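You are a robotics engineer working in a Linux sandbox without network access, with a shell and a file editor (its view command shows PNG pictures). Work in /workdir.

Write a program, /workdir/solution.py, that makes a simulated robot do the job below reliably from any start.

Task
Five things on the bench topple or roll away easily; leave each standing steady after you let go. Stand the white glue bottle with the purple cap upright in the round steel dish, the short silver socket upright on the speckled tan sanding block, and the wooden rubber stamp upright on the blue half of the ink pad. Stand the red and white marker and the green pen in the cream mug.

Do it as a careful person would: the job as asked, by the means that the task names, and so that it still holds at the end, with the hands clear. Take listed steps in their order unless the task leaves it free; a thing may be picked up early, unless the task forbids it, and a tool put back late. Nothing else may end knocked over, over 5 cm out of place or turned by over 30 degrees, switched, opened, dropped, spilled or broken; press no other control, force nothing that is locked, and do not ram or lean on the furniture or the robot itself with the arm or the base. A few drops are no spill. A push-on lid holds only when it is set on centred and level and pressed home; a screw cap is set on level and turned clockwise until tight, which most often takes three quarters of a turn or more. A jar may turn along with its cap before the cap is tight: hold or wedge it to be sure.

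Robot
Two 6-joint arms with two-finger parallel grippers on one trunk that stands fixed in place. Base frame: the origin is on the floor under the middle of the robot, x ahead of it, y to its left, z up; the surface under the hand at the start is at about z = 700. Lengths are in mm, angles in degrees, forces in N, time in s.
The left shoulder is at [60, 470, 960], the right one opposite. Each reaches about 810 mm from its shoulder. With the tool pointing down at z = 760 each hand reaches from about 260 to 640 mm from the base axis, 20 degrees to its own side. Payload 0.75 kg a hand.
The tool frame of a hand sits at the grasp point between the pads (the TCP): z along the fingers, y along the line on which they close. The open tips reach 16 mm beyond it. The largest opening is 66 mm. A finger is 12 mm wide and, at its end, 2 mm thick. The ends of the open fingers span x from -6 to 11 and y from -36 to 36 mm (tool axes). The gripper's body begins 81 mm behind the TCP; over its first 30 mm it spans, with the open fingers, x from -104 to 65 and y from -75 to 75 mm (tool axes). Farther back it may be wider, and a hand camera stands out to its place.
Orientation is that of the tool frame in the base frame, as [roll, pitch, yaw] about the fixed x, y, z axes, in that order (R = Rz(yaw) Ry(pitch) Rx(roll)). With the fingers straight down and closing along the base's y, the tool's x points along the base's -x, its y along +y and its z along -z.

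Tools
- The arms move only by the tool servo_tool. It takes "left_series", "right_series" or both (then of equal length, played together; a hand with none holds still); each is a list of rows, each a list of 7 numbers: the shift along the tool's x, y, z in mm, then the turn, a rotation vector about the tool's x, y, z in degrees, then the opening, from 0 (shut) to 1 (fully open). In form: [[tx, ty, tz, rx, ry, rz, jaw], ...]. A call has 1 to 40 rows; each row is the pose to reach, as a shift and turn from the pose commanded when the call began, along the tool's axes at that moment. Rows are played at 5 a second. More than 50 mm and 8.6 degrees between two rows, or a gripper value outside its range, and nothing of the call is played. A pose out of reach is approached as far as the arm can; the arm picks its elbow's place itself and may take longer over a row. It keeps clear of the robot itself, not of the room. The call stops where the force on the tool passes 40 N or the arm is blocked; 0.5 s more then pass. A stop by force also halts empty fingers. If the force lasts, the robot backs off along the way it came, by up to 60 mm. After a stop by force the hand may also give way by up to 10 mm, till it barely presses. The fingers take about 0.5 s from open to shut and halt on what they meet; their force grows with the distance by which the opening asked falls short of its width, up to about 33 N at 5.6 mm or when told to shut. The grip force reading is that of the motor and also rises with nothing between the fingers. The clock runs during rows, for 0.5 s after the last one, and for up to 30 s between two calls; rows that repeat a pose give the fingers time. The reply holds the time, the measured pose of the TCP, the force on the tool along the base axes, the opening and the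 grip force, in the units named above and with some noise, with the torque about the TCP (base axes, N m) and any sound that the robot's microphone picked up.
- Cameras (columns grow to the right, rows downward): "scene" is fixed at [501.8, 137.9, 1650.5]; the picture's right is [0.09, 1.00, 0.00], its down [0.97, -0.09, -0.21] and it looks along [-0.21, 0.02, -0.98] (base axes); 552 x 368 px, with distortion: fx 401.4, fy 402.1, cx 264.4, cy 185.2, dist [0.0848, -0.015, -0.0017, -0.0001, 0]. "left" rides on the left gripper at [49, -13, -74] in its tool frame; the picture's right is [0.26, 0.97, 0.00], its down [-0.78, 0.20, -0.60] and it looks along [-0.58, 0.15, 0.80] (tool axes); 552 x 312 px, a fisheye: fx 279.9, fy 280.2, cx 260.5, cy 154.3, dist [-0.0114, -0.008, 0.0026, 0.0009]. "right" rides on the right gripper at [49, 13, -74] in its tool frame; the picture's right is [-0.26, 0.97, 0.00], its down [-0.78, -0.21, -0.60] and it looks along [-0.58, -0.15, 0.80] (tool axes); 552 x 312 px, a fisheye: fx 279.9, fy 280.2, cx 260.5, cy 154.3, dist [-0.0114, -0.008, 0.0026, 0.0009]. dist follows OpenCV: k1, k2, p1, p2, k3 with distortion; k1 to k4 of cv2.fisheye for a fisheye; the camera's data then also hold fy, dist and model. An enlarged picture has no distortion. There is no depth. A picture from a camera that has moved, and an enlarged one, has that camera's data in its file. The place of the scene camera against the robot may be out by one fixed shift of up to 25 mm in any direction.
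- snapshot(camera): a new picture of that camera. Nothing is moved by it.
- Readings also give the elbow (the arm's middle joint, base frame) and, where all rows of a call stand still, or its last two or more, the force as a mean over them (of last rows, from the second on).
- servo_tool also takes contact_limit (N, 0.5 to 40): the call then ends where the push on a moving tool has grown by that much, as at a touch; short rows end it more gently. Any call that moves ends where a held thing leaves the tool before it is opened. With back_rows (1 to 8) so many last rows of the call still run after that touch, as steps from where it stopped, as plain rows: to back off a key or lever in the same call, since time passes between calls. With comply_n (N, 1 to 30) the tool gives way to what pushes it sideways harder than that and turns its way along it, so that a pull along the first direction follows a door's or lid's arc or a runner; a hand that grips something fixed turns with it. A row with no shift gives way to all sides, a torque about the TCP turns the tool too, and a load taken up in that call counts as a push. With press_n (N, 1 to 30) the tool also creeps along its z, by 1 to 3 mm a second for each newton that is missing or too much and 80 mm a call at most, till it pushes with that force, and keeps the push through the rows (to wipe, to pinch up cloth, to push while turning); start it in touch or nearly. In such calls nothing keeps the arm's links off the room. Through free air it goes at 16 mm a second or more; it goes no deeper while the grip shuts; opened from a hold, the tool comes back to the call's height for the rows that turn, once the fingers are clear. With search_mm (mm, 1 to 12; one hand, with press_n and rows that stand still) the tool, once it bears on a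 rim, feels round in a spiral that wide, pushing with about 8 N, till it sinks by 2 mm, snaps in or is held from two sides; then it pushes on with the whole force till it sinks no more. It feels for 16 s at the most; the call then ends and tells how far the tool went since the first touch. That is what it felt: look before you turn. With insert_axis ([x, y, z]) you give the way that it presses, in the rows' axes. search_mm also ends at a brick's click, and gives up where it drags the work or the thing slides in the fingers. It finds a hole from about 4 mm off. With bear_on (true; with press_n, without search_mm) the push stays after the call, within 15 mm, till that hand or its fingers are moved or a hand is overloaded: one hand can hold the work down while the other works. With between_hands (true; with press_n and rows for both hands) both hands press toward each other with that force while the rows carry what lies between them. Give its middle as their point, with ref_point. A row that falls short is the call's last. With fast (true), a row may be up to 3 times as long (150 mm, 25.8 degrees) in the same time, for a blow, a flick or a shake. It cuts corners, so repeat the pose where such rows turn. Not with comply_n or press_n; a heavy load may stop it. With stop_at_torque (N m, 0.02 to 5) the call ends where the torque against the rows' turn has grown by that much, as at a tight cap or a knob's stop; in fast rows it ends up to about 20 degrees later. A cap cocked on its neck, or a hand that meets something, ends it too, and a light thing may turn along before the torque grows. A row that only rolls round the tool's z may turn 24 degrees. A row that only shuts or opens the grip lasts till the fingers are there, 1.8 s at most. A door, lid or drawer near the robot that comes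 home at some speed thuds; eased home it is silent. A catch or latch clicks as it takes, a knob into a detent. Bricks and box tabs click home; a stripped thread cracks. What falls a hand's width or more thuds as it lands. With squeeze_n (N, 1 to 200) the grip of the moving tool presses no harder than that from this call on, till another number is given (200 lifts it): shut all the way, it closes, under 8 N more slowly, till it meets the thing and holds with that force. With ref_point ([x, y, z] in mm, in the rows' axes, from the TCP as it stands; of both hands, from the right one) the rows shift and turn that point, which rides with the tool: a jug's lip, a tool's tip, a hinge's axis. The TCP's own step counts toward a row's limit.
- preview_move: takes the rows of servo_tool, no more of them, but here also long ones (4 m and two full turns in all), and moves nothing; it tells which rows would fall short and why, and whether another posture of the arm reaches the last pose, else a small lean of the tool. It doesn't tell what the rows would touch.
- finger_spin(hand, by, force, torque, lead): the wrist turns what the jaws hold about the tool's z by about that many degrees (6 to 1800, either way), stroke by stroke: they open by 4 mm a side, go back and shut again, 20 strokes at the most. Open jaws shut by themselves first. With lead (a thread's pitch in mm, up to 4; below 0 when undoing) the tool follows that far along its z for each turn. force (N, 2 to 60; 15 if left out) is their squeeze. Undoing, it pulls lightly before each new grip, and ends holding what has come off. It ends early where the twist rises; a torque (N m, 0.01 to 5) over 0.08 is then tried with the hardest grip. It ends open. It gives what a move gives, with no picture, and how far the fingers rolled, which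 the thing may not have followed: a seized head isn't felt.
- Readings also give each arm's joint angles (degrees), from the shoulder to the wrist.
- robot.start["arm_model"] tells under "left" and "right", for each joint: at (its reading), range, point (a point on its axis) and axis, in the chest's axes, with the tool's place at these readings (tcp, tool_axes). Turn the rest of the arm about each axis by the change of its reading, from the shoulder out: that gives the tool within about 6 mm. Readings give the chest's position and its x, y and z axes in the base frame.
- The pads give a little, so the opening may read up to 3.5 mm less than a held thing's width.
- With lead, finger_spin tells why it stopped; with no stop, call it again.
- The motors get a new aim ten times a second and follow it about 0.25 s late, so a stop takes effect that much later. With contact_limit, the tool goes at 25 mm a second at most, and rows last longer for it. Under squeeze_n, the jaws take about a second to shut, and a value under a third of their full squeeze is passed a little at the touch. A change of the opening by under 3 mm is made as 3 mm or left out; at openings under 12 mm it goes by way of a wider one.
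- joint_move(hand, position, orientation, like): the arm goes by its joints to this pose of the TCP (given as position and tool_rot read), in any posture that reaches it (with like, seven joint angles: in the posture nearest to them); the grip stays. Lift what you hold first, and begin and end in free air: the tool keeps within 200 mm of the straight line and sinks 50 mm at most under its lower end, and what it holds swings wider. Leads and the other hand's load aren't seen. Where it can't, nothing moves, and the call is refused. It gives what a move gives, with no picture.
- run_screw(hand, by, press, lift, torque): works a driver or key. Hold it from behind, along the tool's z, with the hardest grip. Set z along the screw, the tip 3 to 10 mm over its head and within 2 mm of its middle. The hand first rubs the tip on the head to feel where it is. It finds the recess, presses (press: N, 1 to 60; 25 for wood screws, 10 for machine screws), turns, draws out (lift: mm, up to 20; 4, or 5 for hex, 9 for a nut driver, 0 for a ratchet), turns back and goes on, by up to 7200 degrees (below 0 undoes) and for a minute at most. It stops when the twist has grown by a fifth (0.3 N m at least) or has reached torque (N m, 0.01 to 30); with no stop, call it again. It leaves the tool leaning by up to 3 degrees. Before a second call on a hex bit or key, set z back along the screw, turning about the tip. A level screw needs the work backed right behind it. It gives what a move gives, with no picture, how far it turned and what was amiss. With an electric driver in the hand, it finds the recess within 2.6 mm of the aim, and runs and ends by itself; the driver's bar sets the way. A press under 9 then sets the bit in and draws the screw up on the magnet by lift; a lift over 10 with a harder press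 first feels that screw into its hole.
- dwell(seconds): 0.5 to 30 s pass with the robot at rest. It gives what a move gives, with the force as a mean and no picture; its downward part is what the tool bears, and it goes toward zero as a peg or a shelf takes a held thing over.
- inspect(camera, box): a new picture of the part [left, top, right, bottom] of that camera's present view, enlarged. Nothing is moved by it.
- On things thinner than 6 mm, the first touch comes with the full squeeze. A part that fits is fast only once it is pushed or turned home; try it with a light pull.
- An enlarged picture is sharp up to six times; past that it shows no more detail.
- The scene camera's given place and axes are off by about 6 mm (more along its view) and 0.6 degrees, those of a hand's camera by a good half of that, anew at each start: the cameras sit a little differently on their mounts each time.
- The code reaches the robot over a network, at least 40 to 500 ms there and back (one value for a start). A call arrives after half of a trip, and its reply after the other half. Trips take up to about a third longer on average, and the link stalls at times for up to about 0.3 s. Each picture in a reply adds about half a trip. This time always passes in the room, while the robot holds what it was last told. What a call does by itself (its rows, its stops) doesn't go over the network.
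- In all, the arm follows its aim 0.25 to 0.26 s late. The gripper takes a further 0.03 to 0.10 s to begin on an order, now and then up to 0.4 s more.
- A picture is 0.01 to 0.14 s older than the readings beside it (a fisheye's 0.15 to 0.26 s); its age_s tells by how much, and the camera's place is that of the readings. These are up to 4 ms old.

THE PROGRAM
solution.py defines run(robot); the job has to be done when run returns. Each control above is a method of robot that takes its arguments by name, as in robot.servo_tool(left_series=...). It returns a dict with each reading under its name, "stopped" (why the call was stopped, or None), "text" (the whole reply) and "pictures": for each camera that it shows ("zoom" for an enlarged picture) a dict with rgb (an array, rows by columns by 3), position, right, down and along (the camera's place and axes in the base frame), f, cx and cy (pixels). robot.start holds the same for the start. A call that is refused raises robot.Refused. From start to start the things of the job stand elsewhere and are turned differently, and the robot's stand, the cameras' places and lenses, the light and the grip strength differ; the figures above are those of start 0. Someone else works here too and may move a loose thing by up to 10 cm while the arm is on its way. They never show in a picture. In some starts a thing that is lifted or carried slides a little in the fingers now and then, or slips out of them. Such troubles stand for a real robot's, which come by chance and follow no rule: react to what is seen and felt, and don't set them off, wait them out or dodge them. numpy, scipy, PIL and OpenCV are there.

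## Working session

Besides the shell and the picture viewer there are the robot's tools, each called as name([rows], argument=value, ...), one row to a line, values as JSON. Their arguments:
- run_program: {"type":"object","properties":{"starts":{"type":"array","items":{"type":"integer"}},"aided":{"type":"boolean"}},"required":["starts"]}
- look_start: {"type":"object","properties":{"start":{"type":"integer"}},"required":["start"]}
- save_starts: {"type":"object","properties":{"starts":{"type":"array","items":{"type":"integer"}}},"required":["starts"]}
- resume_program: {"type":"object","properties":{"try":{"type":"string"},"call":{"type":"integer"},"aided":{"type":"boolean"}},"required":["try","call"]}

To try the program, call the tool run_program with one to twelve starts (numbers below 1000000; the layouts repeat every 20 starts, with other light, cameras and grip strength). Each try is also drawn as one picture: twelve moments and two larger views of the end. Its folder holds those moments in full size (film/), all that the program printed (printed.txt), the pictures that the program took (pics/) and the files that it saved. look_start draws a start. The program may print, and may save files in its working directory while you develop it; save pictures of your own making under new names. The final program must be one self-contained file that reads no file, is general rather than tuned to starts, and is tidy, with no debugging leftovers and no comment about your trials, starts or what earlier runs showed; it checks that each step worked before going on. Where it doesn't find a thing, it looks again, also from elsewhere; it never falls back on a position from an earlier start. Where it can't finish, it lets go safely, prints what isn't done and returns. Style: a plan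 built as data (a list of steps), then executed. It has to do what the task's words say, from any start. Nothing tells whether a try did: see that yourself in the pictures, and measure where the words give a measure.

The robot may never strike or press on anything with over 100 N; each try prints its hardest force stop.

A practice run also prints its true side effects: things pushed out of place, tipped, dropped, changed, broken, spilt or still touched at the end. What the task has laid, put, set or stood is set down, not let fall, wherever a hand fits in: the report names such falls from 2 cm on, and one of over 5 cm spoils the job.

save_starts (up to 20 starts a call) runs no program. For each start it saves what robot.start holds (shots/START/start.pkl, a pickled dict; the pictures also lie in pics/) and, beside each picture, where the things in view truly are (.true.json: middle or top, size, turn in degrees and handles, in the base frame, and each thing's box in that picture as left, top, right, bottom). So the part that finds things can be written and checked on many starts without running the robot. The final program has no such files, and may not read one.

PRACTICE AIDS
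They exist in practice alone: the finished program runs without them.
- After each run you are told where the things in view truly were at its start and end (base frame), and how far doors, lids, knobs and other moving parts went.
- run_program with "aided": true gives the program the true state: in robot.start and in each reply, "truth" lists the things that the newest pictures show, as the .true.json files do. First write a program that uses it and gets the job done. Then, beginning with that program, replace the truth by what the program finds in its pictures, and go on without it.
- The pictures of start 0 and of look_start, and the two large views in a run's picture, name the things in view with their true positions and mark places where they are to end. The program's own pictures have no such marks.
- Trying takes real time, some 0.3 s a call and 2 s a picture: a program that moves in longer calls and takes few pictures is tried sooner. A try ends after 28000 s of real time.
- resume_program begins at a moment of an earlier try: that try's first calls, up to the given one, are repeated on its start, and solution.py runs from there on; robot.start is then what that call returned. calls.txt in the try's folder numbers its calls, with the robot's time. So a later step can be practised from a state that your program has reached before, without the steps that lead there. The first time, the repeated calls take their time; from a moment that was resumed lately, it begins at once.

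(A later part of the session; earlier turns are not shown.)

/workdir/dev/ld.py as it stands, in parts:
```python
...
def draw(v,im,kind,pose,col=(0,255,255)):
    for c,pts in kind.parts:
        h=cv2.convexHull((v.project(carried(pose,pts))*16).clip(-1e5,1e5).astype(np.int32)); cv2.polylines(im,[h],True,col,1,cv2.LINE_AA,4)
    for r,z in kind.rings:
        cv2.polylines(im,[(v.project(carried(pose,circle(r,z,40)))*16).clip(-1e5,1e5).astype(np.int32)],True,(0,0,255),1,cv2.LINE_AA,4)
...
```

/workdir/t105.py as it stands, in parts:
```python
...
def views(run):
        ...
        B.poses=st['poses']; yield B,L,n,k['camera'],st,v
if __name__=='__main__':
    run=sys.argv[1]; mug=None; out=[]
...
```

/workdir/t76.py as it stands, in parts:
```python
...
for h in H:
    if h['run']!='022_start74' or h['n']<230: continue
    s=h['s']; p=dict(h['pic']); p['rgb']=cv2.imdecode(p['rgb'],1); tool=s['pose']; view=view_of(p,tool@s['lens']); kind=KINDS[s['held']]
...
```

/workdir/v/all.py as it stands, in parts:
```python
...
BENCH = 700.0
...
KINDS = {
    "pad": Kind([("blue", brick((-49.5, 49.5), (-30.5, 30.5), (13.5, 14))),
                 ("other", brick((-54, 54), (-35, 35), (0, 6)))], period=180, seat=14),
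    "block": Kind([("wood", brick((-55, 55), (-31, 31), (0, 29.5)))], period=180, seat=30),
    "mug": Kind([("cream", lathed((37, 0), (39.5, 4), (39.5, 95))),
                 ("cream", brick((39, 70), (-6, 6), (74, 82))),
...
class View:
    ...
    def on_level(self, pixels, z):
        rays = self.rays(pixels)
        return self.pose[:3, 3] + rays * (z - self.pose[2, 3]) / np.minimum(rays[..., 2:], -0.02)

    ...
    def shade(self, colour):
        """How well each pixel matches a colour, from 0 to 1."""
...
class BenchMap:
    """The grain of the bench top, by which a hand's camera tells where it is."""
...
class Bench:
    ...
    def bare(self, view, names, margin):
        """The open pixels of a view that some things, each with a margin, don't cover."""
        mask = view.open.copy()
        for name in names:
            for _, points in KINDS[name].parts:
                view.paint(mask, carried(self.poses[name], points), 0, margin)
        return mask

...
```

```bash
cd /workdir && cat src/g_plan.py && cat dev/ld.py && cat dev/tail.py
```

```text
# ---------------------------------------------------------------------------------- planning

APPROACH = 90.0     # the hand comes in, and leaves, straight along its fingers over this length
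FINGER_BALLS = 12


@dataclass
class Move:
    """A way for one arm to take a thing to a new pose."""

    arm: Arm
    hold: np.ndarray    # the thing's pose in the tool frame
    opening: float      # the gap of the fingers as they come in
    goal: np.ndarray    # the pose in which the thing is let go
    cost: float
    way: np.ndarray = None      # the tool's poses, if the thing isn't carried but tipped up on the bench


def grasps(name, pose):
    """Tool poses that take a thing as it rests now, with the gap to come in by and a cost for each."""
    kind, found = KINDS[name], []
    upright, level = abs(pose[2, 2]) > 0.9, carried(pose, kind.cloud)[:, 2].min()
    for rank, height in enumerate(kind.grips):
        grip = carried(pose, np.array([[0, 0, height]]))[0]
        if upright:
            grip[2], floor = level + height, level + kind.lowest_tip
            choices = grid(range(0, 360, 15), (-20, -8, 4, 14, 24, 34, 44, 54, 64), [0])
        else:
            floor = level + (3.0 if kind.stands else 0.0)
            along = np.degrees(np.arctan2(pose[1, 2], pose[0, 2]))
            choices = grid((along, along + 180), np.arange(-30, 61, 7.5), (0, -10, 10, -20, 20))
        for yaw, tilt, roll in choices:
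            opening = kind.width + (24 if upright or kind.stands else 20 if roll == 0 else 13)
            R = turn(z=yaw) @ turn(x=roll) @ turn(y=-tilt) @ DOWN
            ends = grid((-4.9, 4.9), (-opening / 2 - 2, opening / 2 + 2), [0])
            depth = min(13.0 if upright else 9.0, (grip[2] - floor + carried(R, ends)[:, 2].min()) / -R[2, 2])
            if depth > 0.3:
                cost = 0.25 * rank + (roll / 18) ** 2 + 0.5 * ramp(-depth, -5, 0)
                cost += ((tilt - 8) / (80 if tilt > 8 else 25)) ** 2 if upright else (tilt / 70) ** 2
                found.append((shift(*grip) @ R @ shift(*(depth * UP - FINGERTIP)), opening, cost))
    return [np.array(column) for column in zip(*found)]


def goals_on(where, place):
    """Poses in which a thing may be let go on its place, and a cost for each."""
    seat = place @ shift(z=KINDS[where].seat)
    if where == "pad":
        choices = grid((0, -10, 10), [0], (0, -8, 8, 172, 180, 188))
        costs = np.abs(choices[:, 0]) / 20 + 0.3 * (choices[:, 2] % 180 > 0)
    else:
        choices = grid(*([(0, -15, 15, -30, 30), (0, -7, 7)] if where == "block" else [[0], [0]]), range(0, 360, 15))
        costs = (choices[:, 0] / 20) ** 2 + np.abs(choices[:, 1]) / 12
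    return np.array([seat @ shift(x, y) @ turn(z=angle) for x, y, angle in choices]), costs


def goals_in_mug(bench, name, by_top):
    """Poses of a pen that stands in the mug, clear of its wall and the other pen, and a cost for each."""
    kind, mug = KINDS[name], bench.poses["mug"]
    length, radius = kind.cloud[:, 2].max(), kind.width / 2
    choices = grid(range(0, 360, 15), (10, 18), range(17))
    offsets = np.vstack([np.zeros(3), circle(11, 0, 4), circle(20, 0, 12)])
    end = np.eye(4) if by_top else shift(z=length) @ turn(y=180)
    poses = np.array([shift(*mug[:3, 3] + offsets[int(k)]) @ turn(z=yaw) @ shift(z=KINDS["mug"].seat + 44)
                      @ turn(x=lean) @ shift(z=-42 / np.cos(np.radians(lean))) for yaw, lean, k in choices])
    axis = carried(poses, np.outer(np.linspace(0, 90, 10), UP))
    room = MUG_INSIDE - radius - np.linalg.norm(axis[..., :2] - mug[:2, 3], axis=-1).max(1)
    for other, pose in bench.poses.items():
        if other != name and bench.is_done(other, "mug"):
            tree = cKDTree(carried(pose, KINDS[other].cloud))
            swept = np.concatenate([axis + lift * UP for lift in range(0, 100, 12)], 1)
            room = np.minimum(room, tree.query(swept)[0].min(1) - radius)
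    good = room > min(4.0, room.max() - 2)
    return poses[good] @ end, ramp(-room[good], -14, 0) * 2


def hover_height(where):
    """How far over its goal a thing is brought before it is lowered."""
    return {"dish": 60.0, "mug": 112.0}.get(where, 36.0)


def posture_cost(arm, poses):
    """A cost for reaching tool poses; infinite beyond the joints' limits."""
    q = arm.joints_for(poses)
    room = joint_room(q)
    cost = 1.5 * ramp(-room, -16, 0) ** 2 + 0.3 * (q[..., 3] / 90) ** 2 + 0.15 * (q[..., 5] / 120) ** 2
    return np.where(room > 0, cost + ramp(-q[..., 2], -STRETCHED - 6, -STRETCHED + 16), np.inf)


def slant_cost(poses):
    """A cost for tool poses whose fingers don't point down; infinite if one is well above the other."""
    slant = np.degrees(np.arccos(np.clip(-poses[..., 2, 2], -1, 1)))
    return np.where((slant < 76) & (np.abs(poses[..., 2, 1]) < 0.4), (slant / 55) ** 2, np.inf)


def clearance(arm, obstacles, q, gap, load=None):
    """The room that hand, forearm and load (points in the tool frame) have at each of some postures."""
    centres, radii = arm.balls(q, gap)
    room = np.minimum(obstacles.query(centres, distance_upper_bound=100)[0], 100) - radii
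    over_bench = centres[..., FINGER_BALLS:, 2] - radii[FINGER_BALLS:] - BENCH
    room = np.minimum(room.min(-1), over_bench.min(-1))
    if load is not None:
        points = carried(arm.true_pose(q, arm.error), load)
        near = np.minimum(obstacles.query(points, distance_upper_bound=50)[0], points[..., 2] - BENCH)
        room = np.minimum(room, near.min(-1))
    return room


def room_cost(arm, obstacles, poses, gap, lift):
    """A cost for the tight spots at tool poses, and on the ways that back off from them or lift them."""
    ways = [poses @ shift(z=-back) for back in np.linspace(0, APPROACH, 5)]
    ways += [shift(z=share * lift) @ poses for share in (0.33, 0.67, 1)]
    q = arm.joints_for(np.array(ways))
    room = clearance(arm, obstacles, q, gap).min(0)
    return np.where((room > 3) & (joint_room(q).min(0) > -2), 3 * ramp(-room, -24, 0) ** 2, np.inf)


def release_gap(name):
    return KINDS[name].width + (22 if KINDS[name].stands else 13)


def best_goal(bench, arm, name, where, holds, costs, goals=None):
    """Among ways to hold a thing, each with its cost, the best one and its goal: (cost, index, goal)."""
    obstacles, kind = bench.obstacles(arm, [name] + [where] * (where in ("block", "pad"))), KINDS[name]
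    tcp_height = np.linalg.inv(holds)[:, 2, 3]
    by_top = tcp_height > kind.cloud[:, 2].max() / 2
    best = (np.inf, None, None)
    for top in np.unique(by_top):
        chosen = np.flatnonzero((by_top == top) & np.isfinite(costs))
        if goals is not None:
            poses, extra = goals, np.zeros(len(goals))
        elif where == "mug":
            poses, extra = goals_in_mug(bench, name, top)
        else:
            poses, extra = goals_on(where, bench.poses[where])
        tools = poses @ np.linalg.inv(holds[chosen])[:, None]
        total = costs[chosen, None] + extra + posture_cost(arm, tools) + slant_cost(tools)
        if where == "mug":
            total += 1.5 * (tools[..., 2, 0] < 0)   # so held, the hand's camera would look past the mug
        order = np.argsort(total, axis=None)[:np.isfinite(total).sum()]
        for batch in np.array_split(order[:3000], 15):
            i, j = np.unravel_index(batch, total.shape)
            if len(batch) == 0 or total[i[0], j[0]] > best[0]:
                break
            full = total[i, j] + room_cost(arm, obstacles, tools[i, j], release_gap(name), hover_height(where))
            k = full.argmin()
            best = min(best, (full[k], chosen[i[k]], poses[j[k]]), key=lambda choice: choice[0])
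    return best


def best_move(bench, name, pose, where, goals=None):
    """The best way for either arm to take a thing from a pose to its place, or to one of some goals."""
    tools, openings, costs = grasps(name, pose)
    moves = []
    for arm in bench.arms:
        total = costs + posture_cost(arm, tools)
        obstacles = bench.obstacles(arm, [name])
        for opening in np.unique(openings):
            some = np.isfinite(total) & (openings == opening)
            if some.any():
                total[some] += room_cost(arm, obstacles, tools[some], opening, 60.0)
        holds = np.linalg.inv(tools) @ pose
        cost, k, goal = best_goal(bench, arm, name, where, holds, total, goals)
        if np.isfinite(cost):
            moves.append(Move(arm, holds[k], openings[k], goal, cost))
    return min(moves, key=lambda move: move.cost, default=None)


def free_spots(bench, name, near):
    """For each of some free spots of the bench, the nearest to a point first, frames turned all ways."""
    spots = BenchMap.LOW + 30 * np.argwhere(bench.room[::30, ::30] > (45 if KINDS[name].stands else 75))
    for other, pose in bench.poses.items():
        if other != name:
            spots = spots[cKDTree(carried(pose, KINDS[other].cloud)[:, :2]).query(spots)[0] > 55]
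    return [np.array([shift(*spot, BENCH) @ turn(z=angle) for angle in range(0, 360, 30)])
            for spot in sorted(spots, key=lambda spot: np.linalg.norm(spot - near))[:20]]


def rest_of(name, pose):
    """The way of resting that is most like a pose."""
    return max(KINDS[name].rests, key=lambda rest: rest[2, :3] @ pose[2, :3])


def tipping_moves(bench, name):
    """Moves that draw a lying thing clear of the others, and tip it up about the edge of its foot.
    The hand may lag behind its turn, as its top pivots between the fingers."""
    kind, pose, parts = KINDS[name], bench.poses[name], np.linspace(0, 1, 19)
    edge, top = shift(y=-kind.lying[0][2, 3]), shift(z=kind.grips[0])
    arc = np.array([edge @ turn(x=-90 * part) @ np.linalg.inv(edge) for part in parts])
    for arm in bench.arms:
        obstacles = bench.obstacles(arm, [name])
        for pull in range(0, 100, 15):
            things = pose @ shift(z=pull) @ arc
            if obstacles.query(carried(things[-1], kind.cloud))[0].min() > 20:
                break
        for tool, opening, cost in zip(*grasps(name, pose)):
            for lag in (0, 20, 40, 60, 90) if abs(tool[2, 1]) < 0.01 else ():
                pivots = np.array([turn(x=lag * part) for part in parts])
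                way = np.array([tool, *things[1:] @ top @ pivots[1:] @ np.linalg.inv(pose @ top) @ tool])
                total = cost + lag / 60 + posture_cost(arm, way).max() + slant_cost(way[-1])
                if np.isfinite(total):
                    total += room_cost(arm, obstacles, way[[0, 1, 6, 12, 18]], opening, 0.0).max()
                    yield Move(arm, np.linalg.inv(tool) @ pose, opening, things[-1], total, way)


def relays(bench, name, where):
    """Moves that bring a thing to a free spot, upright or lying, from which it can go on."""
    pose = bench.poses[name]
    rests = KINDS[name].lying if pose[2, 2] < -0.9 else [rest_of(name, pose)]   # off its head, any side will do
    for frames in free_spots(bench, name, (pose[:2, 3] + bench.poses[where][:2, 3]) / 6 + (200, 0)):
        lying = np.split(np.vstack(frames[:, None] @ rests), 6) if pose[2, 2] < 0.9 else []
        for goals in [frames] * KINDS[name].stands + lying:
            first = best_move(bench, name, pose, None, goals)
            second = first and best_move(bench, name, first.goal, where)
            if second:
                yield replace(first, cost=first.cost + second.cost + 1.5)


def plan_move(bench, name, where):
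    """A move that brings a thing to its place, or else (with None for the place) nearer to that."""
    pose, direct = bench.poses[name], None
    for bench.leeway in 0, 5, 10, 15:
        if pose[2, 2] < 0.9 and KINDS[name].load > 0.1:     # too heavy to be held level by its top
            moves = list(tipping_moves(bench, name))
        else:
            direct = best_move(bench, name, pose, where)
            moves = [direct] if direct and direct.cost < 6 else [direct, *islice(relays(bench, name, where), 8)]
        move = min(filter(None, moves), key=lambda move: move.cost, default=None)
        if move and move.cost < np.inf:
            return move, where if move is direct else None
    raise Setback("no arm has a clear way to do it")


def route(arm, obstacles, end):
    """Joint angles of a clear way from the hand's pose to another, in three legs: up, across and down."""
    load = carried(arm.hold, KINDS[arm.held].cloud[::7]) if arm.held else None

    def rise(pose, lift):
        straight = arm.joints_for(line(pose, shift(z=lift) @ pose, 10.0))
        by_shoulder = straight[0] - np.outer(np.linspace(0, lift / 11, len(straight)), np.eye(6)[1])
        return straight if joint_room(straight).min() > -4 else by_shoulder

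    def legs_from(pose):
        for lift in 0, 30, 60, 100, 150, 210:
            leg = rise(pose, lift)
            room = clearance(arm, obstacles, leg, arm.opening)
            if joint_room(leg).min() > -4 and room.min() > min(room[0] - 5, 0):
                yield lift + 40 * max(0, min(room[0] - 3, 12) - room.min()), leg

    best = (np.inf, None)
    downs = list(legs_from(end))
    for up_cost, up in legs_from(arm.pose):
        for down_cost, down in downs:
            across = np.linspace(up[-1], down[-1], int(np.abs(up[-1] - down[-1]).max() / 2.5) + 3)
            room = clearance(arm, obstacles, across, arm.opening, load).min()
            if room > 8:
                best = min(best, (up_cost + down_cost + 25 * max(0, 30 - room), (up, across, down[::-1])),
                           key=lambda choice: choice[0])
    if best[1] is None:
        raise Setback("no clear way for the arm")
    return [leg for leg in best[1] if np.abs(leg[0] - leg[-1]).max() > 0.2]


import pickle,glob,time,sys,os,numpy as np,cv2
sys.path.insert(0,'/workdir')
from mont import mont
np.set_printoptions(suppress=True,linewidth=200,precision=2)
exec(compile(''.join(open(f).read() for f in sorted(glob.glob('/workdir/src/*.py'))),'/workdir/v/all.py','exec'),globals())
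open('/workdir/v/all.py','w').write(''.join(open(f).read() for f in sorted(glob.glob('/workdir/src/*.py'))))
NAMES={'glue bottle':'bottle','19 mm socket':'socket','rubber stamp':'stamp','marker pen':'marker','pen':'pen','mug':'mug','ink pad':'pad','sanding block':'block','screw dish':'dish'}
def truth(ts):
    D={}
    for t in ts:
        n=NAMES.get(t['name'])
        if not n or (n=='pad' and 'top' not in t): continue
        c=np.array(t.get('centre',t.get('top')),float); y=t['yaw']
        if n=='mug': c[:2]-=18.5*np.array([np.cos(np.radians(y)),np.sin(np.radians(y))])
        D[n]=(c,y,t.get('tilt',0))
    return D
def read_pose(o,h):
    T=shift(*o[h+'_position']); T[:3,:3]=Rotation.from_euler('xyz',o[h+'_tool_rot'],degrees=True).as_matrix(); return T
def draw(v,im,kind,pose,col=(0,255,255)):
    for c,pts in kind.parts:
        h=cv2.convexHull((v.project(carried(pose,pts))*16).clip(-1e5,1e5).astype(np.int32)); cv2.polylines(im,[h],True,col,1,cv2.LINE_AA,4)
    for r,z in kind.rings:
        cv2.polylines(im,[(v.project(carried(pose,circle(r,z,40)))*16).clip(-1e5,1e5).astype(np.int32)],True,(0,0,255),1,cv2.LINE_AA,4)
def cropview(v,c,half,n=300):
    u=v.project(c); k=n/(2*half*v.f/v.depth(c))
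    return View(cv2.warpAffine(v.rgb,np.c_[k*np.eye(2),n/2-k*u],(n,n),flags=cv2.INTER_CUBIC),v.pose,v.f*k,(v.centre-u)*k+n/2)
def shot(v,kind,pose,n=300,half=None):
    cl=carried(pose,kind.cloud); c=(cl.min(0)+cl.max(0))/2; u=v.project(cl); half=half or np.ptp(u,axis=0).max()*0.62*v.depth(c)/v.f
    w=cropview(v,v.pose[:3,3]+v.rays((u.min(0)+u.max(0))/2)*v.depth(c),half,n); im=w.rgb[:,:,::-1].copy(); draw(w,im,kind,pose); return im
def yaw_of(T): 
    a=T[:3,0] if T[2,2]>.9 else T[:3,2]
    return np.degrees(np.arctan2(a[1],a[0]))
def load(run):
    L=pickle.load(open(f'/workdir/runs/{run}/log.pkl','rb'))
    return L
def pic(L,n,cam='zoom'):
    p=dict(L[n][2]['pictures'][cam])
    if p['rgb'].ndim<3: p['rgb']=cv2.imdecode(p['rgb'],1)
    return p
def scene_at(L,n,eye=None):
    """stitched view of the run of scene inspects that ends at or before call n"""
    while not (L[n][0]=='inspect' and L[n][1]['camera']=='scene'): n-=1
    ns=[]
    while L[n][0]=='inspect' and L[n][1]['camera']=='scene' and len(ns)<9: ns.append(n); n-=1
    return stitched([pic(L,k) for k in ns],camera_pose(L[0][2]['pictures']['scene']) if eye is None else eye)


# ---- dev only
import pickle as _pk, time as _tm
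_T=[]; _run=run; _LOG=[]; _ST={'n':0}
def _f(a,n=1): return np.array2string(np.round(np.asarray(a,float),n),separator=' ',max_line_width=300,suppress_small=True,formatter={'float':lambda v:f'{v:.{n}f}'})
def _tr(*a): _T.append(f"[{_ST['n']}] "+' '.join(str(x) for x in a))
def _wrap(owner,name,fmt):
    f=getattr(owner,name) if not isinstance(owner,dict) else owner[name]
    def g(*a,**k):
        try: r=f(*a,**k)
        except Exception as e: _tr(name,'EXC',repr(e)[:150]); raise
        s=fmt(r,*a,**k)
        if s is not None: _tr(name,s)
        return r
    if isinstance(owner,dict): owner[name]=g
    else: setattr(owner,name,g)
def _tilt(T): return round(float(np.degrees(np.arccos(np.clip(-T[2,2],-1,1)))*(1 if T[2,0]<=0 else -1)))
_wrap(Arm,'follow',lambda r,a,path,pace,free=True: f"{a.side[0]} p{pace:.0f}{'' if free else ' touch'} at {_f(a.pose[:3,3],0)} miss {_f(twist(a.true_pose(path[-1],a.error),a.pose)[:3])} dq {_f(a.joints-path[-1],2)} h {_f(a.heading,0)} gap {a.gap} F {_f(_ST['last'][a.side+'_ft_force'],0)}")
_wrap(Arm,'believe',lambda r,a,q,g,s,n: f"{r} {_f(twist(g,s))} sd {_f(np.sqrt(np.diag(n))[:3])} lens {_f((a.lens-a.mount)[:3,3])}")
_wrap(Arm,'look',lambda r,a,m: None if r else 'FAILED')
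_wrap(Arm,'set_fingers',lambda r,a,o,p: f"{o} -> {a.gap}")
_wrap(Arm,'touch_down',lambda r,a,T,d: f"{r if r is None else round(r,1)} after {_f(twist(T,a.pose)[:3])}")
_wrap(Arm,'felt',lambda r,a: f"{_f(r)} z {a.pose[2,3]:.1f}")
_rf=refit
def refit(v,u,k,p,*a):
    r=_rf(v,u,k,p,*a); _ST['fit']=(r,p); return r
_wrap(Bench,'verdict',lambda r,b,v,n: f"{n} {'scene' if v.pose[2,3]>1500 else 'hand'} {r} "+(lambda x: f"score {x[0].score:.2f} shown {x[0].shown:.2f} d {_f(middle_of(n,x[0].pose)-middle_of(n,x[1]))}" if x else '')(_ST.pop('fit',None)))
_wrap(Bench,'spot',lambda r,b,v,u,n: f"{n} {r.score:.2f} {r.shown:.2f} {_f(middle_of(n,r.pose),0)} z{r.pose[2,2]:.2f}" if b.first_view else None)
_wrap(Bench,'survey',lambda r,b: ' '.join(f"{n}{_f(middle_of(n,p),0)}" for n,p in b.poses.items()))
_wrap(globals(),'plan_move',lambda r,b,n,w: f"{n}->{r[1]} {r[0].arm.side} cost {r[0].cost:.1f} tilt {_tilt(b.poses[n]@np.linalg.inv(r[0].hold))}>{_tilt(r[0].goal@np.linalg.inv(r[0].hold))} q {_f(r[0].arm.joints_for(b.poses[n]@np.linalg.inv(r[0].hold)),0)} {_f(r[0].arm.joints_for(r[0].goal@np.linalg.inv(r[0].hold)),0)}")
_wl=Arm.watch_load
def _watch(a,v,t):
    h=a.hold; _wl(a,v,t)
    if h is not a.hold: _tr('HOLD',a.held,_f(middle_of(a.held,t@a.hold)-middle_of(a.held,t@h)),_f(twist(h,a.hold)[3:]))
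Arm.watch_load=_watch
_wrap(Bench,'review',lambda r,b,p,but: None if r else 'MOVED')
_ARMS=[]
_wrap(Arm,'__init__',lambda r,a,*x: _ARMS.append(a))
_wrap(Arm,'look',lambda r,a,m: _LOG[-1][2].update(state=dict(held=a.held,hold=a.hold,pose=a.pose,lens=a.lens,gap=a.gap,side=a.side,poses=dict(_ST['bench'].poses))))
_wrap(Bench,'__init__',lambda r,b,*x: _ST.update(bench=b))
_wrap(Bench,'scale',lambda r,b,v: _LOG[0][2].update(eye=b.eye))
DROPS={}
_follow=Arm.follow; _play=Arm.play
def _play2(a,commands,openings):
    if a.held in DROPS and len(commands)>8 and np.linalg.norm((commands[-1]-commands[0])[:2,3])>60:
        k=int(len(commands)*DROPS.pop(a.held)); _tr('DROP',a.held,_f(middle_of(a.held,a.base(a.error)@commands[k]@a.hold),0))
        commands=commands[:k+5]; openings=list(openings[:k])+[60]*3+[0]*2; commands=commands+commands[-1:]*4; openings=(openings+[0]*9)[:len(commands)]
    _play(a,commands,openings)
Arm.play=_play2
class _Rec:
    def __init__(s,r): 
        s.r=r; s.start=dict(r.start); s.Refused=r.Refused
        if len(s.start.get('pictures',{}))<3:
            s.start=dict(r.dwell(seconds=0.5)); s.start['pictures']={c:r.snapshot(camera=c)['pictures'][c] for c in('scene','left','right')}
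        _LOG.append(('start',{},dict(s.start)))
    def __getattr__(s,n):
        f=getattr(s.r,n)
        def g(**k):
            _ST['n']+=1
            try: o=f(**k)
            except s.Refused as e: _LOG.append((n,k,{'refused':str(e)})); raise
            if 'left_position' in o: _ST['last']=o
            if o.get('truth'):
                for t in o['truth']:
                    if 'screw' in t['name'] and 'plate' in t['name']: continue
                    c=np.array(t.get('centre',t.get('top',[0,0,0])),float); key=(t['name'],'top' in t); old=_ST.get(key)
                    if old is not None and np.abs(old-c).max()>4 and not any(a.held and a.held[:4] in t['name'] for a in _ARMS): _tr('TRUTH',t['name'],_f(old,0),'->',_f(c,0),'tilt',t.get('tilt'))
                    if old is None or np.abs(old-c).max()>4: _ST[key]=c
            if o.get('stopped'): _tr('STOPPED',o['stopped'])
            _LOG.append((n,k,{**o,'pictures':{c:{**p,'rgb':cv2.imencode('.png',p['rgb'])[1]} for c,p in o.get('pictures',{}).items()}})); return o
        return g
def run(robot):
    t=_tm.time()
    try: _run(_Rec(robot))
    finally:
        print('calls',_ST['n'],'time',_ST['last']['time'],'real',round(_tm.time()-t)); open('trace.txt','w').write('\n'.join(_T)+'\n'); _pk.dump(_LOG,open('log.pkl','wb'))
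```

```bash
cd /workdir && cat dev/rp.py && cat > t106.py <<'EOF'
import sys
sys.argv=sys.argv[:1]
src=open('t105.py').read().split("if __name__")[0]; exec(src)
want={'021_start56':[65],'022_start73':[226,180],'022_start74':[30],'033_start113':[71,74,79,92],'021_start63':[79]}
ims=[]
for run,ns in want.items():
    for B,L,n,cam,st,v in views(run):
        if n in ns:
            cream=np.uint8(v.shade("cream")>0.5)&B.bare(v,B.poses,8.0)
            cream=cv2.erode(cream,np.ones((5,5)))
            im=v.rgb[:,:,::-1].copy()
            px=np.argwhere(cream)[:,::-1]*1.
            g=np.clip(v.on_level(px,BENCH)[:,:2]-BenchMap.LOW,0,BenchMap.SIZE-1).astype(int)
            p=px[B.room[tuple(g.T)]>5].astype(int); im[p[:,1],p[:,0]]=(255,0,255)
            draw(v,im,KINDS['mug'],st['poses']['mug'])
            cv2.putText(im,f'{run} {n}',(5,20),0,0.6,(0,0,255),2); ims.append(cv2.resize(im,(552,368)))
while len(ims)%3: ims.append(ims[0]*0)
cv2.imwrite('v/a.png',np.vstack([np.hstack(ims[i:i+3]) for i in range(0,len(ims),3)]))
EOF
python3 t106.py
```

```text
exec(open('/workdir/dev/ld.py').read())
class Replay:
    """answers the calls from a log, in order"""
    class Refused(Exception): pass
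    def __init__(s,L): s.L=L; s.n=0; s.start=L[0][2]
    def __getattr__(s,name):
        def g(**k):
            s.n+=1; c,kk,o=s.L[s.n]; assert c==name,(s.n,c,name)
            return {**o,'pictures':{cam:pic(s.L,s.n,cam) for cam in o.get('pictures',{})}}
        return g
def first_bench(run):
    R=Replay(load(run)); arms=[Arm(R,h) for h in('left','right')]
    for a in sorted(arms,key=lambda a:-abs(a.reading[1,3])): a.go_to_rest()
    B=Bench(R,arms); B.survey(); return B
```

View /workdir/v/a.png

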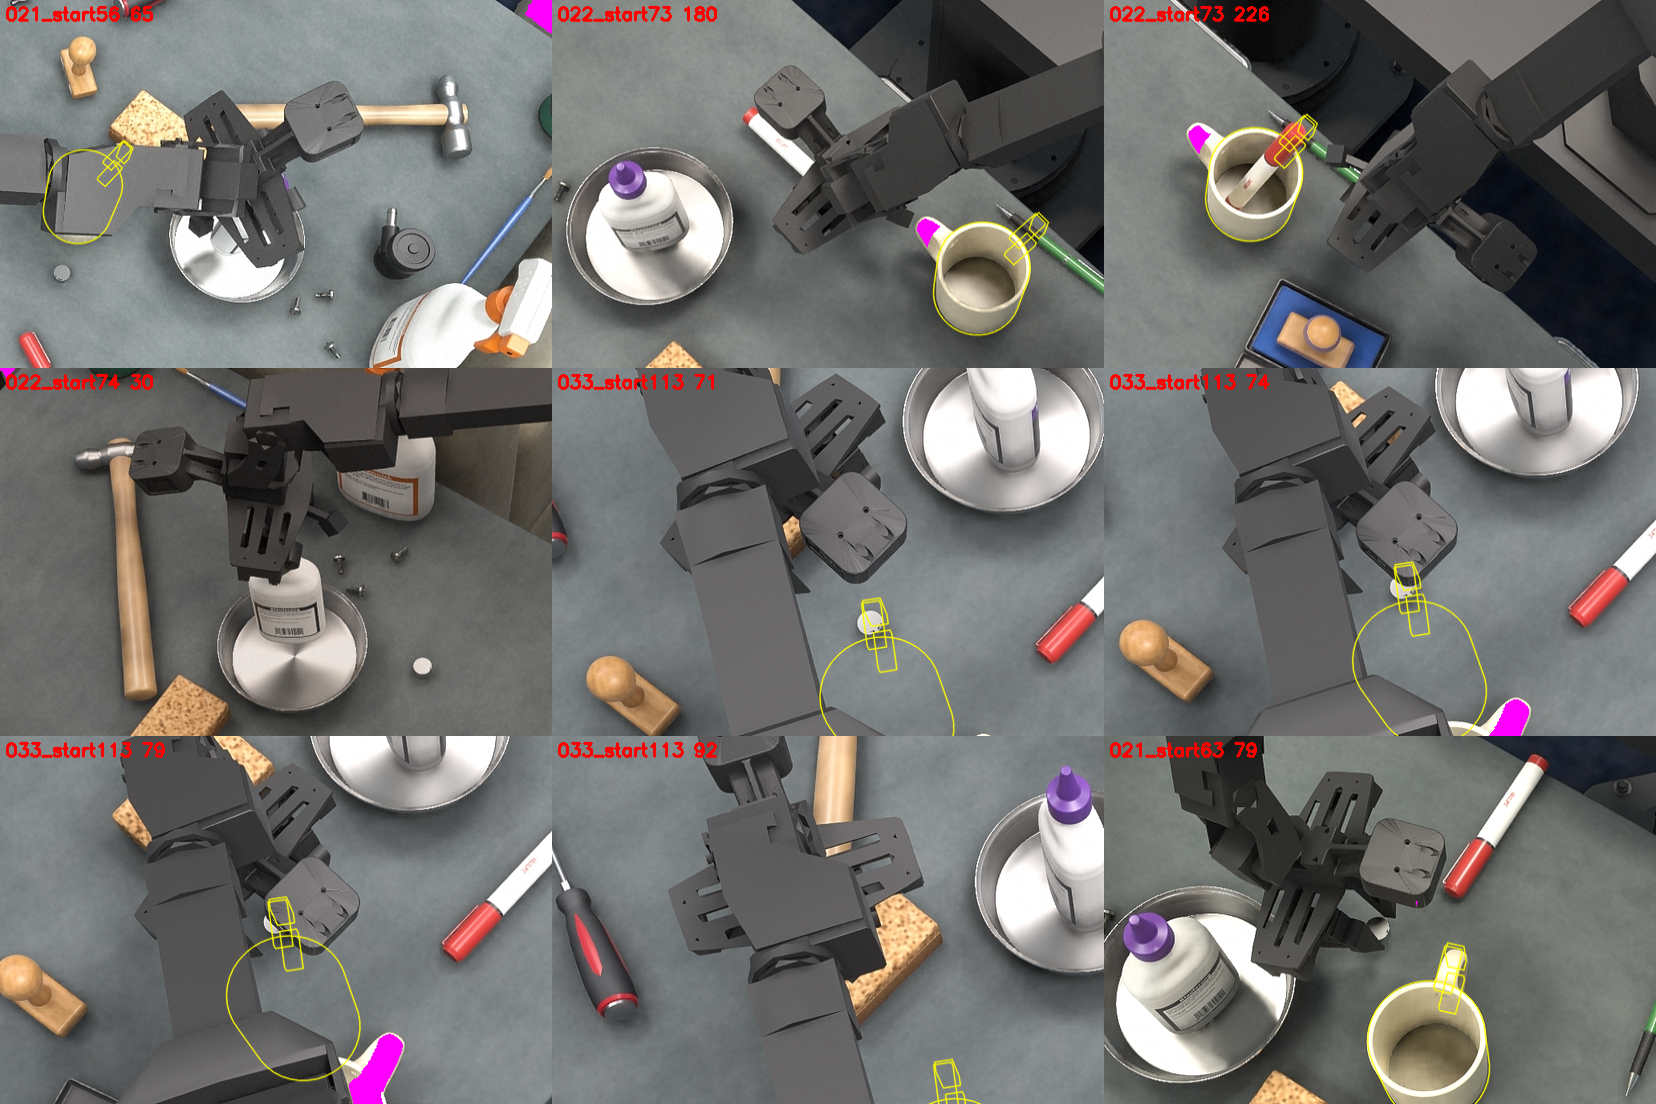

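```bash
cd /workdir && grep -n "mug\|MOVED" runs/033_start113/trace.txt | sed -n 1,30p | cut -c1-200; echo; grep -h "verdict mug scene False" runs/0{29,30,31,33}*/trace.txt | head -40; ls runs | tail -50 | tr '\n' ' '
```

```text
1:[10] survey pad[399 383 707] block[602 147 715] mug[419 223 748] dish[516 2 721] bottle[382 -70 788] stamp[576 333 738] marker[378 47 709] pen[267 277 705] socket[488 179 714]
69:[64] survey pad[399 383 707] block[602 147 715] mug[419 223 748] dish[516 2 721] stamp[576 333 738] marker[378 47 709] pen[267 276 705] socket[488 179 714] bottle[515 1 802]
72:[69] TRUTH mug [418 210 747] -> [345 253 747] tilt 0
133:[122] spot mug 0.74 1.00 [345 266 748] z1.00
134:[122] survey pad[399 383 707] block[602 147 715] mug[345 266 748] dish[516 2 721] stamp[576 333 738] marker[378 47 709] pen[267 277 705] bottle[515 1 802] socket[601 161 744]

026_start84 027_start0 027_start3 028_start77 028_start85 028_start86 028_start87 028_start88 028_start89 028_start90 028_start91 028_start92 028_start93 028_start94 029_start10 029_start11 029_start13 029_start14 029_start2 029_start4 029_start6 029_start7 030_start100 030_start101 030_start102 030_start95 030_start96 030_start97 030_start98 030_start99 031_start103 031_start104 031_start105 031_start106 031_start107 031_start109 031_start110 032_start111 032_start112 032_start113 032_start114 032_start115 032_start116 032_start117 032_start118 032_start119 032_start120 032_start121 032_start122 033_start113 
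```

```bash
cd /workdir && ls runs/032_start113 runs/032_start113/pics | head -150 | tr '\n' ' '; sed -n 80,112p runs/032_start113/calls.txt | cut -c1-150; cat runs/032_start113/printed.txt
```

```text
runs/032_start113: calls.txt film film.png pics printed.txt solution.py  runs/032_start113/pics: 000_left.json 000_left.png 000_right.json 000_right.png 000_scene.json 000_scene.png 003_zoom.json 003_zoom.png 005_zoom.json 005_zoom.png 006_zoom.json 006_zoom.png 007_zoom.json 007_zoom.png 008_zoom.json 008_zoom.png 009_zoom.json 009_zoom.png 010_zoom.json 010_zoom.png 011_zoom.json 011_zoom.png 014_zoom.json 014_zoom.png 018_zoom.json 018_zoom.png 019_zoom.json 019_zoom.png 022_zoom.json 022_zoom.png 023_zoom.json 023_zoom.png 025_zoom.json 025_zoom.png 028_zoom.json 028_zoom.png 033_zoom.json 033_zoom.png 034_zoom.json 034_zoom.png 040_zoom.json 040_zoom.png 041_zoom.json 041_zoom.png 045_zoom.json 045_zoom.png 048_zoom.json 048_zoom.png 072_zoom.json 072_zoom.png 073_zoom.json 073_zoom.png 074_zoom.json 074_zoom.png 075_zoom.json 075_zoom.png 076_zoom.json 076_zoom.png 077_zoom.json 077_zoom.png 078_zoom.json 078_zoom.png 079_zoom.json 079_zoom.png 089_zoom.json 089_zoom.png 090_zoom.json 090_zoom.png 096_zoom.json 096_zoom.png 097_zoom.json 097_zoom.png 101_zoom.json 101_zoom.png 106_zoom.json 106_zoom.png 107_zoom.json 107_zoom.png 112_zoom.json 112_zoom.png 113_zoom.json 113_zoom.png 124_zoom.json 124_zoom.png 125_zoom.json 125_zoom.png 127_zoom.json 127_zoom.png 150_zoom.json 150_zoom.png 151_zoom.json 151_zoom.png 152_zoom.json 152_zoom.png 153_zoom.json 153_zoom.png 154_zoom.json 154_zoom.png 155_zoom.json 155_zoom.png 157_zoom.json 157_zoom.png 158_zoom.json 158_zoom.png 161_zoom.json 161_zoom.png 162_zoom.json 162_zoom.png 165_zoom.json 165_zoom.png 166_zoom.json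 166_zoom.png 168_zoom.json 168_zoom.png 170_zoom.json 170_zoom.png 174_zoom.json 174_zoom.png 175_zoom.json 175_zoom.png 181_zoom.json 181_zoom.png 182_zoom.json 182_zoom.png 185_zoom.json 185_zoom.png 203_zoom.json 203_zoom.png 204_zoom.json 204_zoom.png 205_zoom.json 205_zoom.png 206_zoom.json 206_zoom.png 207_zoom.json 207_zoom.png 208_zoom.json 208_zoom.png 209_zoom.json 209_zoom.png 210_zoom.json 80 187.2 s inspect
81 189.9 s servo_tool
82 191.6 s servo_tool
83 194.5 s servo_tool
84 194.8 s inspect
85 195.5 s inspect
86 199.5 s servo_tool
87 201.2 s servo_tool
88 204.8 s servo_tool
89 205.3 s inspect
90 206.0 s inspect
91 211.6 s servo_tool
92 220.5 s servo_tool
93 229.4 s servo_tool
94 238.3 s servo_tool
95 247.1 s servo_tool
96 250.0 s servo_tool
97 252.7 s servo_tool
98 253.0 s inspect
99 253.8 s inspect
100 256.4 s servo_tool
101 256.8 s inspect
102 258.8 s servo_tool
103 260.3 s servo_tool
104 261.7 s servo_tool
105 263.1 s servo_tool
106 264.6 s servo_tool
107 266.0 s servo_tool
108 267.5 s servo_tool
109 269.0 s servo_tool
110 270.4 s servo_tool
111 271.9 s servo_tool
112 273.1 s servo_tool
done: all five things stand in their places
```

```bash
cd /workdir && sed -n 69,100p runs/033_start113/trace.txt | cut -c1-170; python3 - <<'EOF'
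import cv2,numpy as np
ims=[]
for n in ('079','089','090','096','097','101'):
    im=cv2.resize(cv2.imread(f'/workdir/runs/032_start113/pics/{n}_zoom.png'),(552,368)); cv2.putText(im,n,(5,20),0,0.7,(0,0,255),2); ims.append(im)
cv2.imwrite('/workdir/v/a.png',np.vstack([np.hstack(ims[:3]),np.hstack(ims[3:])]))
EOF
```

```text
[64] survey pad[399 383 707] block[602 147 715] mug[419 223 748] dish[516 2 721] stamp[576 333 738] marker[378 47 709] pen[267 276 705] socket[488 179 714] bottle[515 1 8
[64] plan_move socket->block left cost 5.0 tilt 14>14 q [-34 59 60 -1 72 152] [-32 61 50 7 54 0]
[65] set_fingers 48 -> 47.7
[69] TRUTH mug [418 210 747] -> [345 253 747] tilt 0
[69] follow l p40 at [509 178 816] miss [2.0 -1.3 3.9] dq [-0.01 -0.28 -0.30 -0.01 -0.07 -0.21] h [1 1 -1 -1 -1 1] gap 47.7 F [2 -2 5]
[70] believe True [-1.0 -0.1 -0.4 -0.5 0.2 -0.2] sd [0.3 0.8 0.5] lens [-2.1 0.2 -1.0]
[70] verdict socket hand True score 0.92 shown 1.00 d [0.4 -0.1 0.0]
[71] verdict pad scene None score 0.00 shown 0.00 d [0.0 0.0 0.0]
[71] verdict block scene None score 0.00 shown 0.00 d [0.0 0.0 0.0]
[71] verdict dish scene True score 0.85 shown 0.66 d [-0.2 0.4 0.0]
[71] verdict stamp scene True score 0.93 shown 0.87 d [0.0 -0.3 0.0]
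[71] verdict marker scene True score 0.71 shown 0.87 d [0.3 -1.9 0.0]
[71] verdict pen scene None score 0.00 shown 0.00 d [0.0 0.0 0.0]
[71] verdict bottle scene None score 0.26 shown 0.00 d [2.2 -2.2 0.0]
[72] follow l p12 at [498 182 771] miss [-0.5 2.5 -2.2] dq [0.30 0.05 0.42 -0.23 -0.15 0.18] h [-1 1 1 1 -1 1] gap 47.7 F [7 -4 5]
[73] believe True [0.3 0.2 0.2 -0.1 -0.0 -0.0] sd [0.3 0.6 0.4] lens [-2.1 0.2 -1.0]
[73] verdict socket hand True score 0.93 shown 1.00 d [0.2 0.0 0.0]
[74] verdict pad scene None score 0.00 shown 0.00 d [0.0 0.0 0.0]
[74] verdict block scene None score 0.00 shown 0.00 d [0.0 0.0 0.0]
[74] verdict dish scene True score 0.86 shown 0.56 d [-0.5 0.3 0.0]
[74] verdict stamp scene True score 0.94 shown 0.99 d [0.3 0.0 0.0]
[74] verdict marker scene True score 0.84 shown 0.87 d [0.0 -1.9 0.0]
[74] verdict pen scene None score 0.00 shown 0.00 d [0.0 0.0 0.0]
[74] verdict bottle scene None score 0.14 shown 0.00 d [-7.7 0.3 0.0]
[75] follow l p12 at [492 179 746] miss [0.0 -0.2 0.2] dq [-0.08 0.10 -0.25 0.18 0.24 0.10] h [-1 1 1 1 -1 1] gap 47.7 F [3 -2 5]
[76] believe True [-0.0 0.3 0.1 -0.2 0.0 -0.0] sd [0.2 0.4 0.3] lens [-2.1 0.2 -1.0]
[76] verdict socket hand True score 0.87 shown 1.00 d [-0.0 -0.0 0.0]
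[77] follow l p12 at [486 179 724] miss [-0.7 0.0 -0.9] dq [-0.15 0.18 -0.17 0.30 0.21 -0.04] h [-1 1 1 -1 -1 1] gap 47.7 F [7 -4 3]
[78] believe True [-0.1 0.5 -0.1 -0.1 -0.0 -0.0] sd [0.3 0.5 0.5] lens [-2.1 0.2 -1.0]
[78] verdict socket hand None score 0.46 shown 1.00 d [0.4 0.0 0.0]
[79] verdict socket scene None score 0.00 shown 0.00 d [0.0 0.0 0.0]
[79] spot socket 0.27 1.00 [468 33 728] z1.00
```

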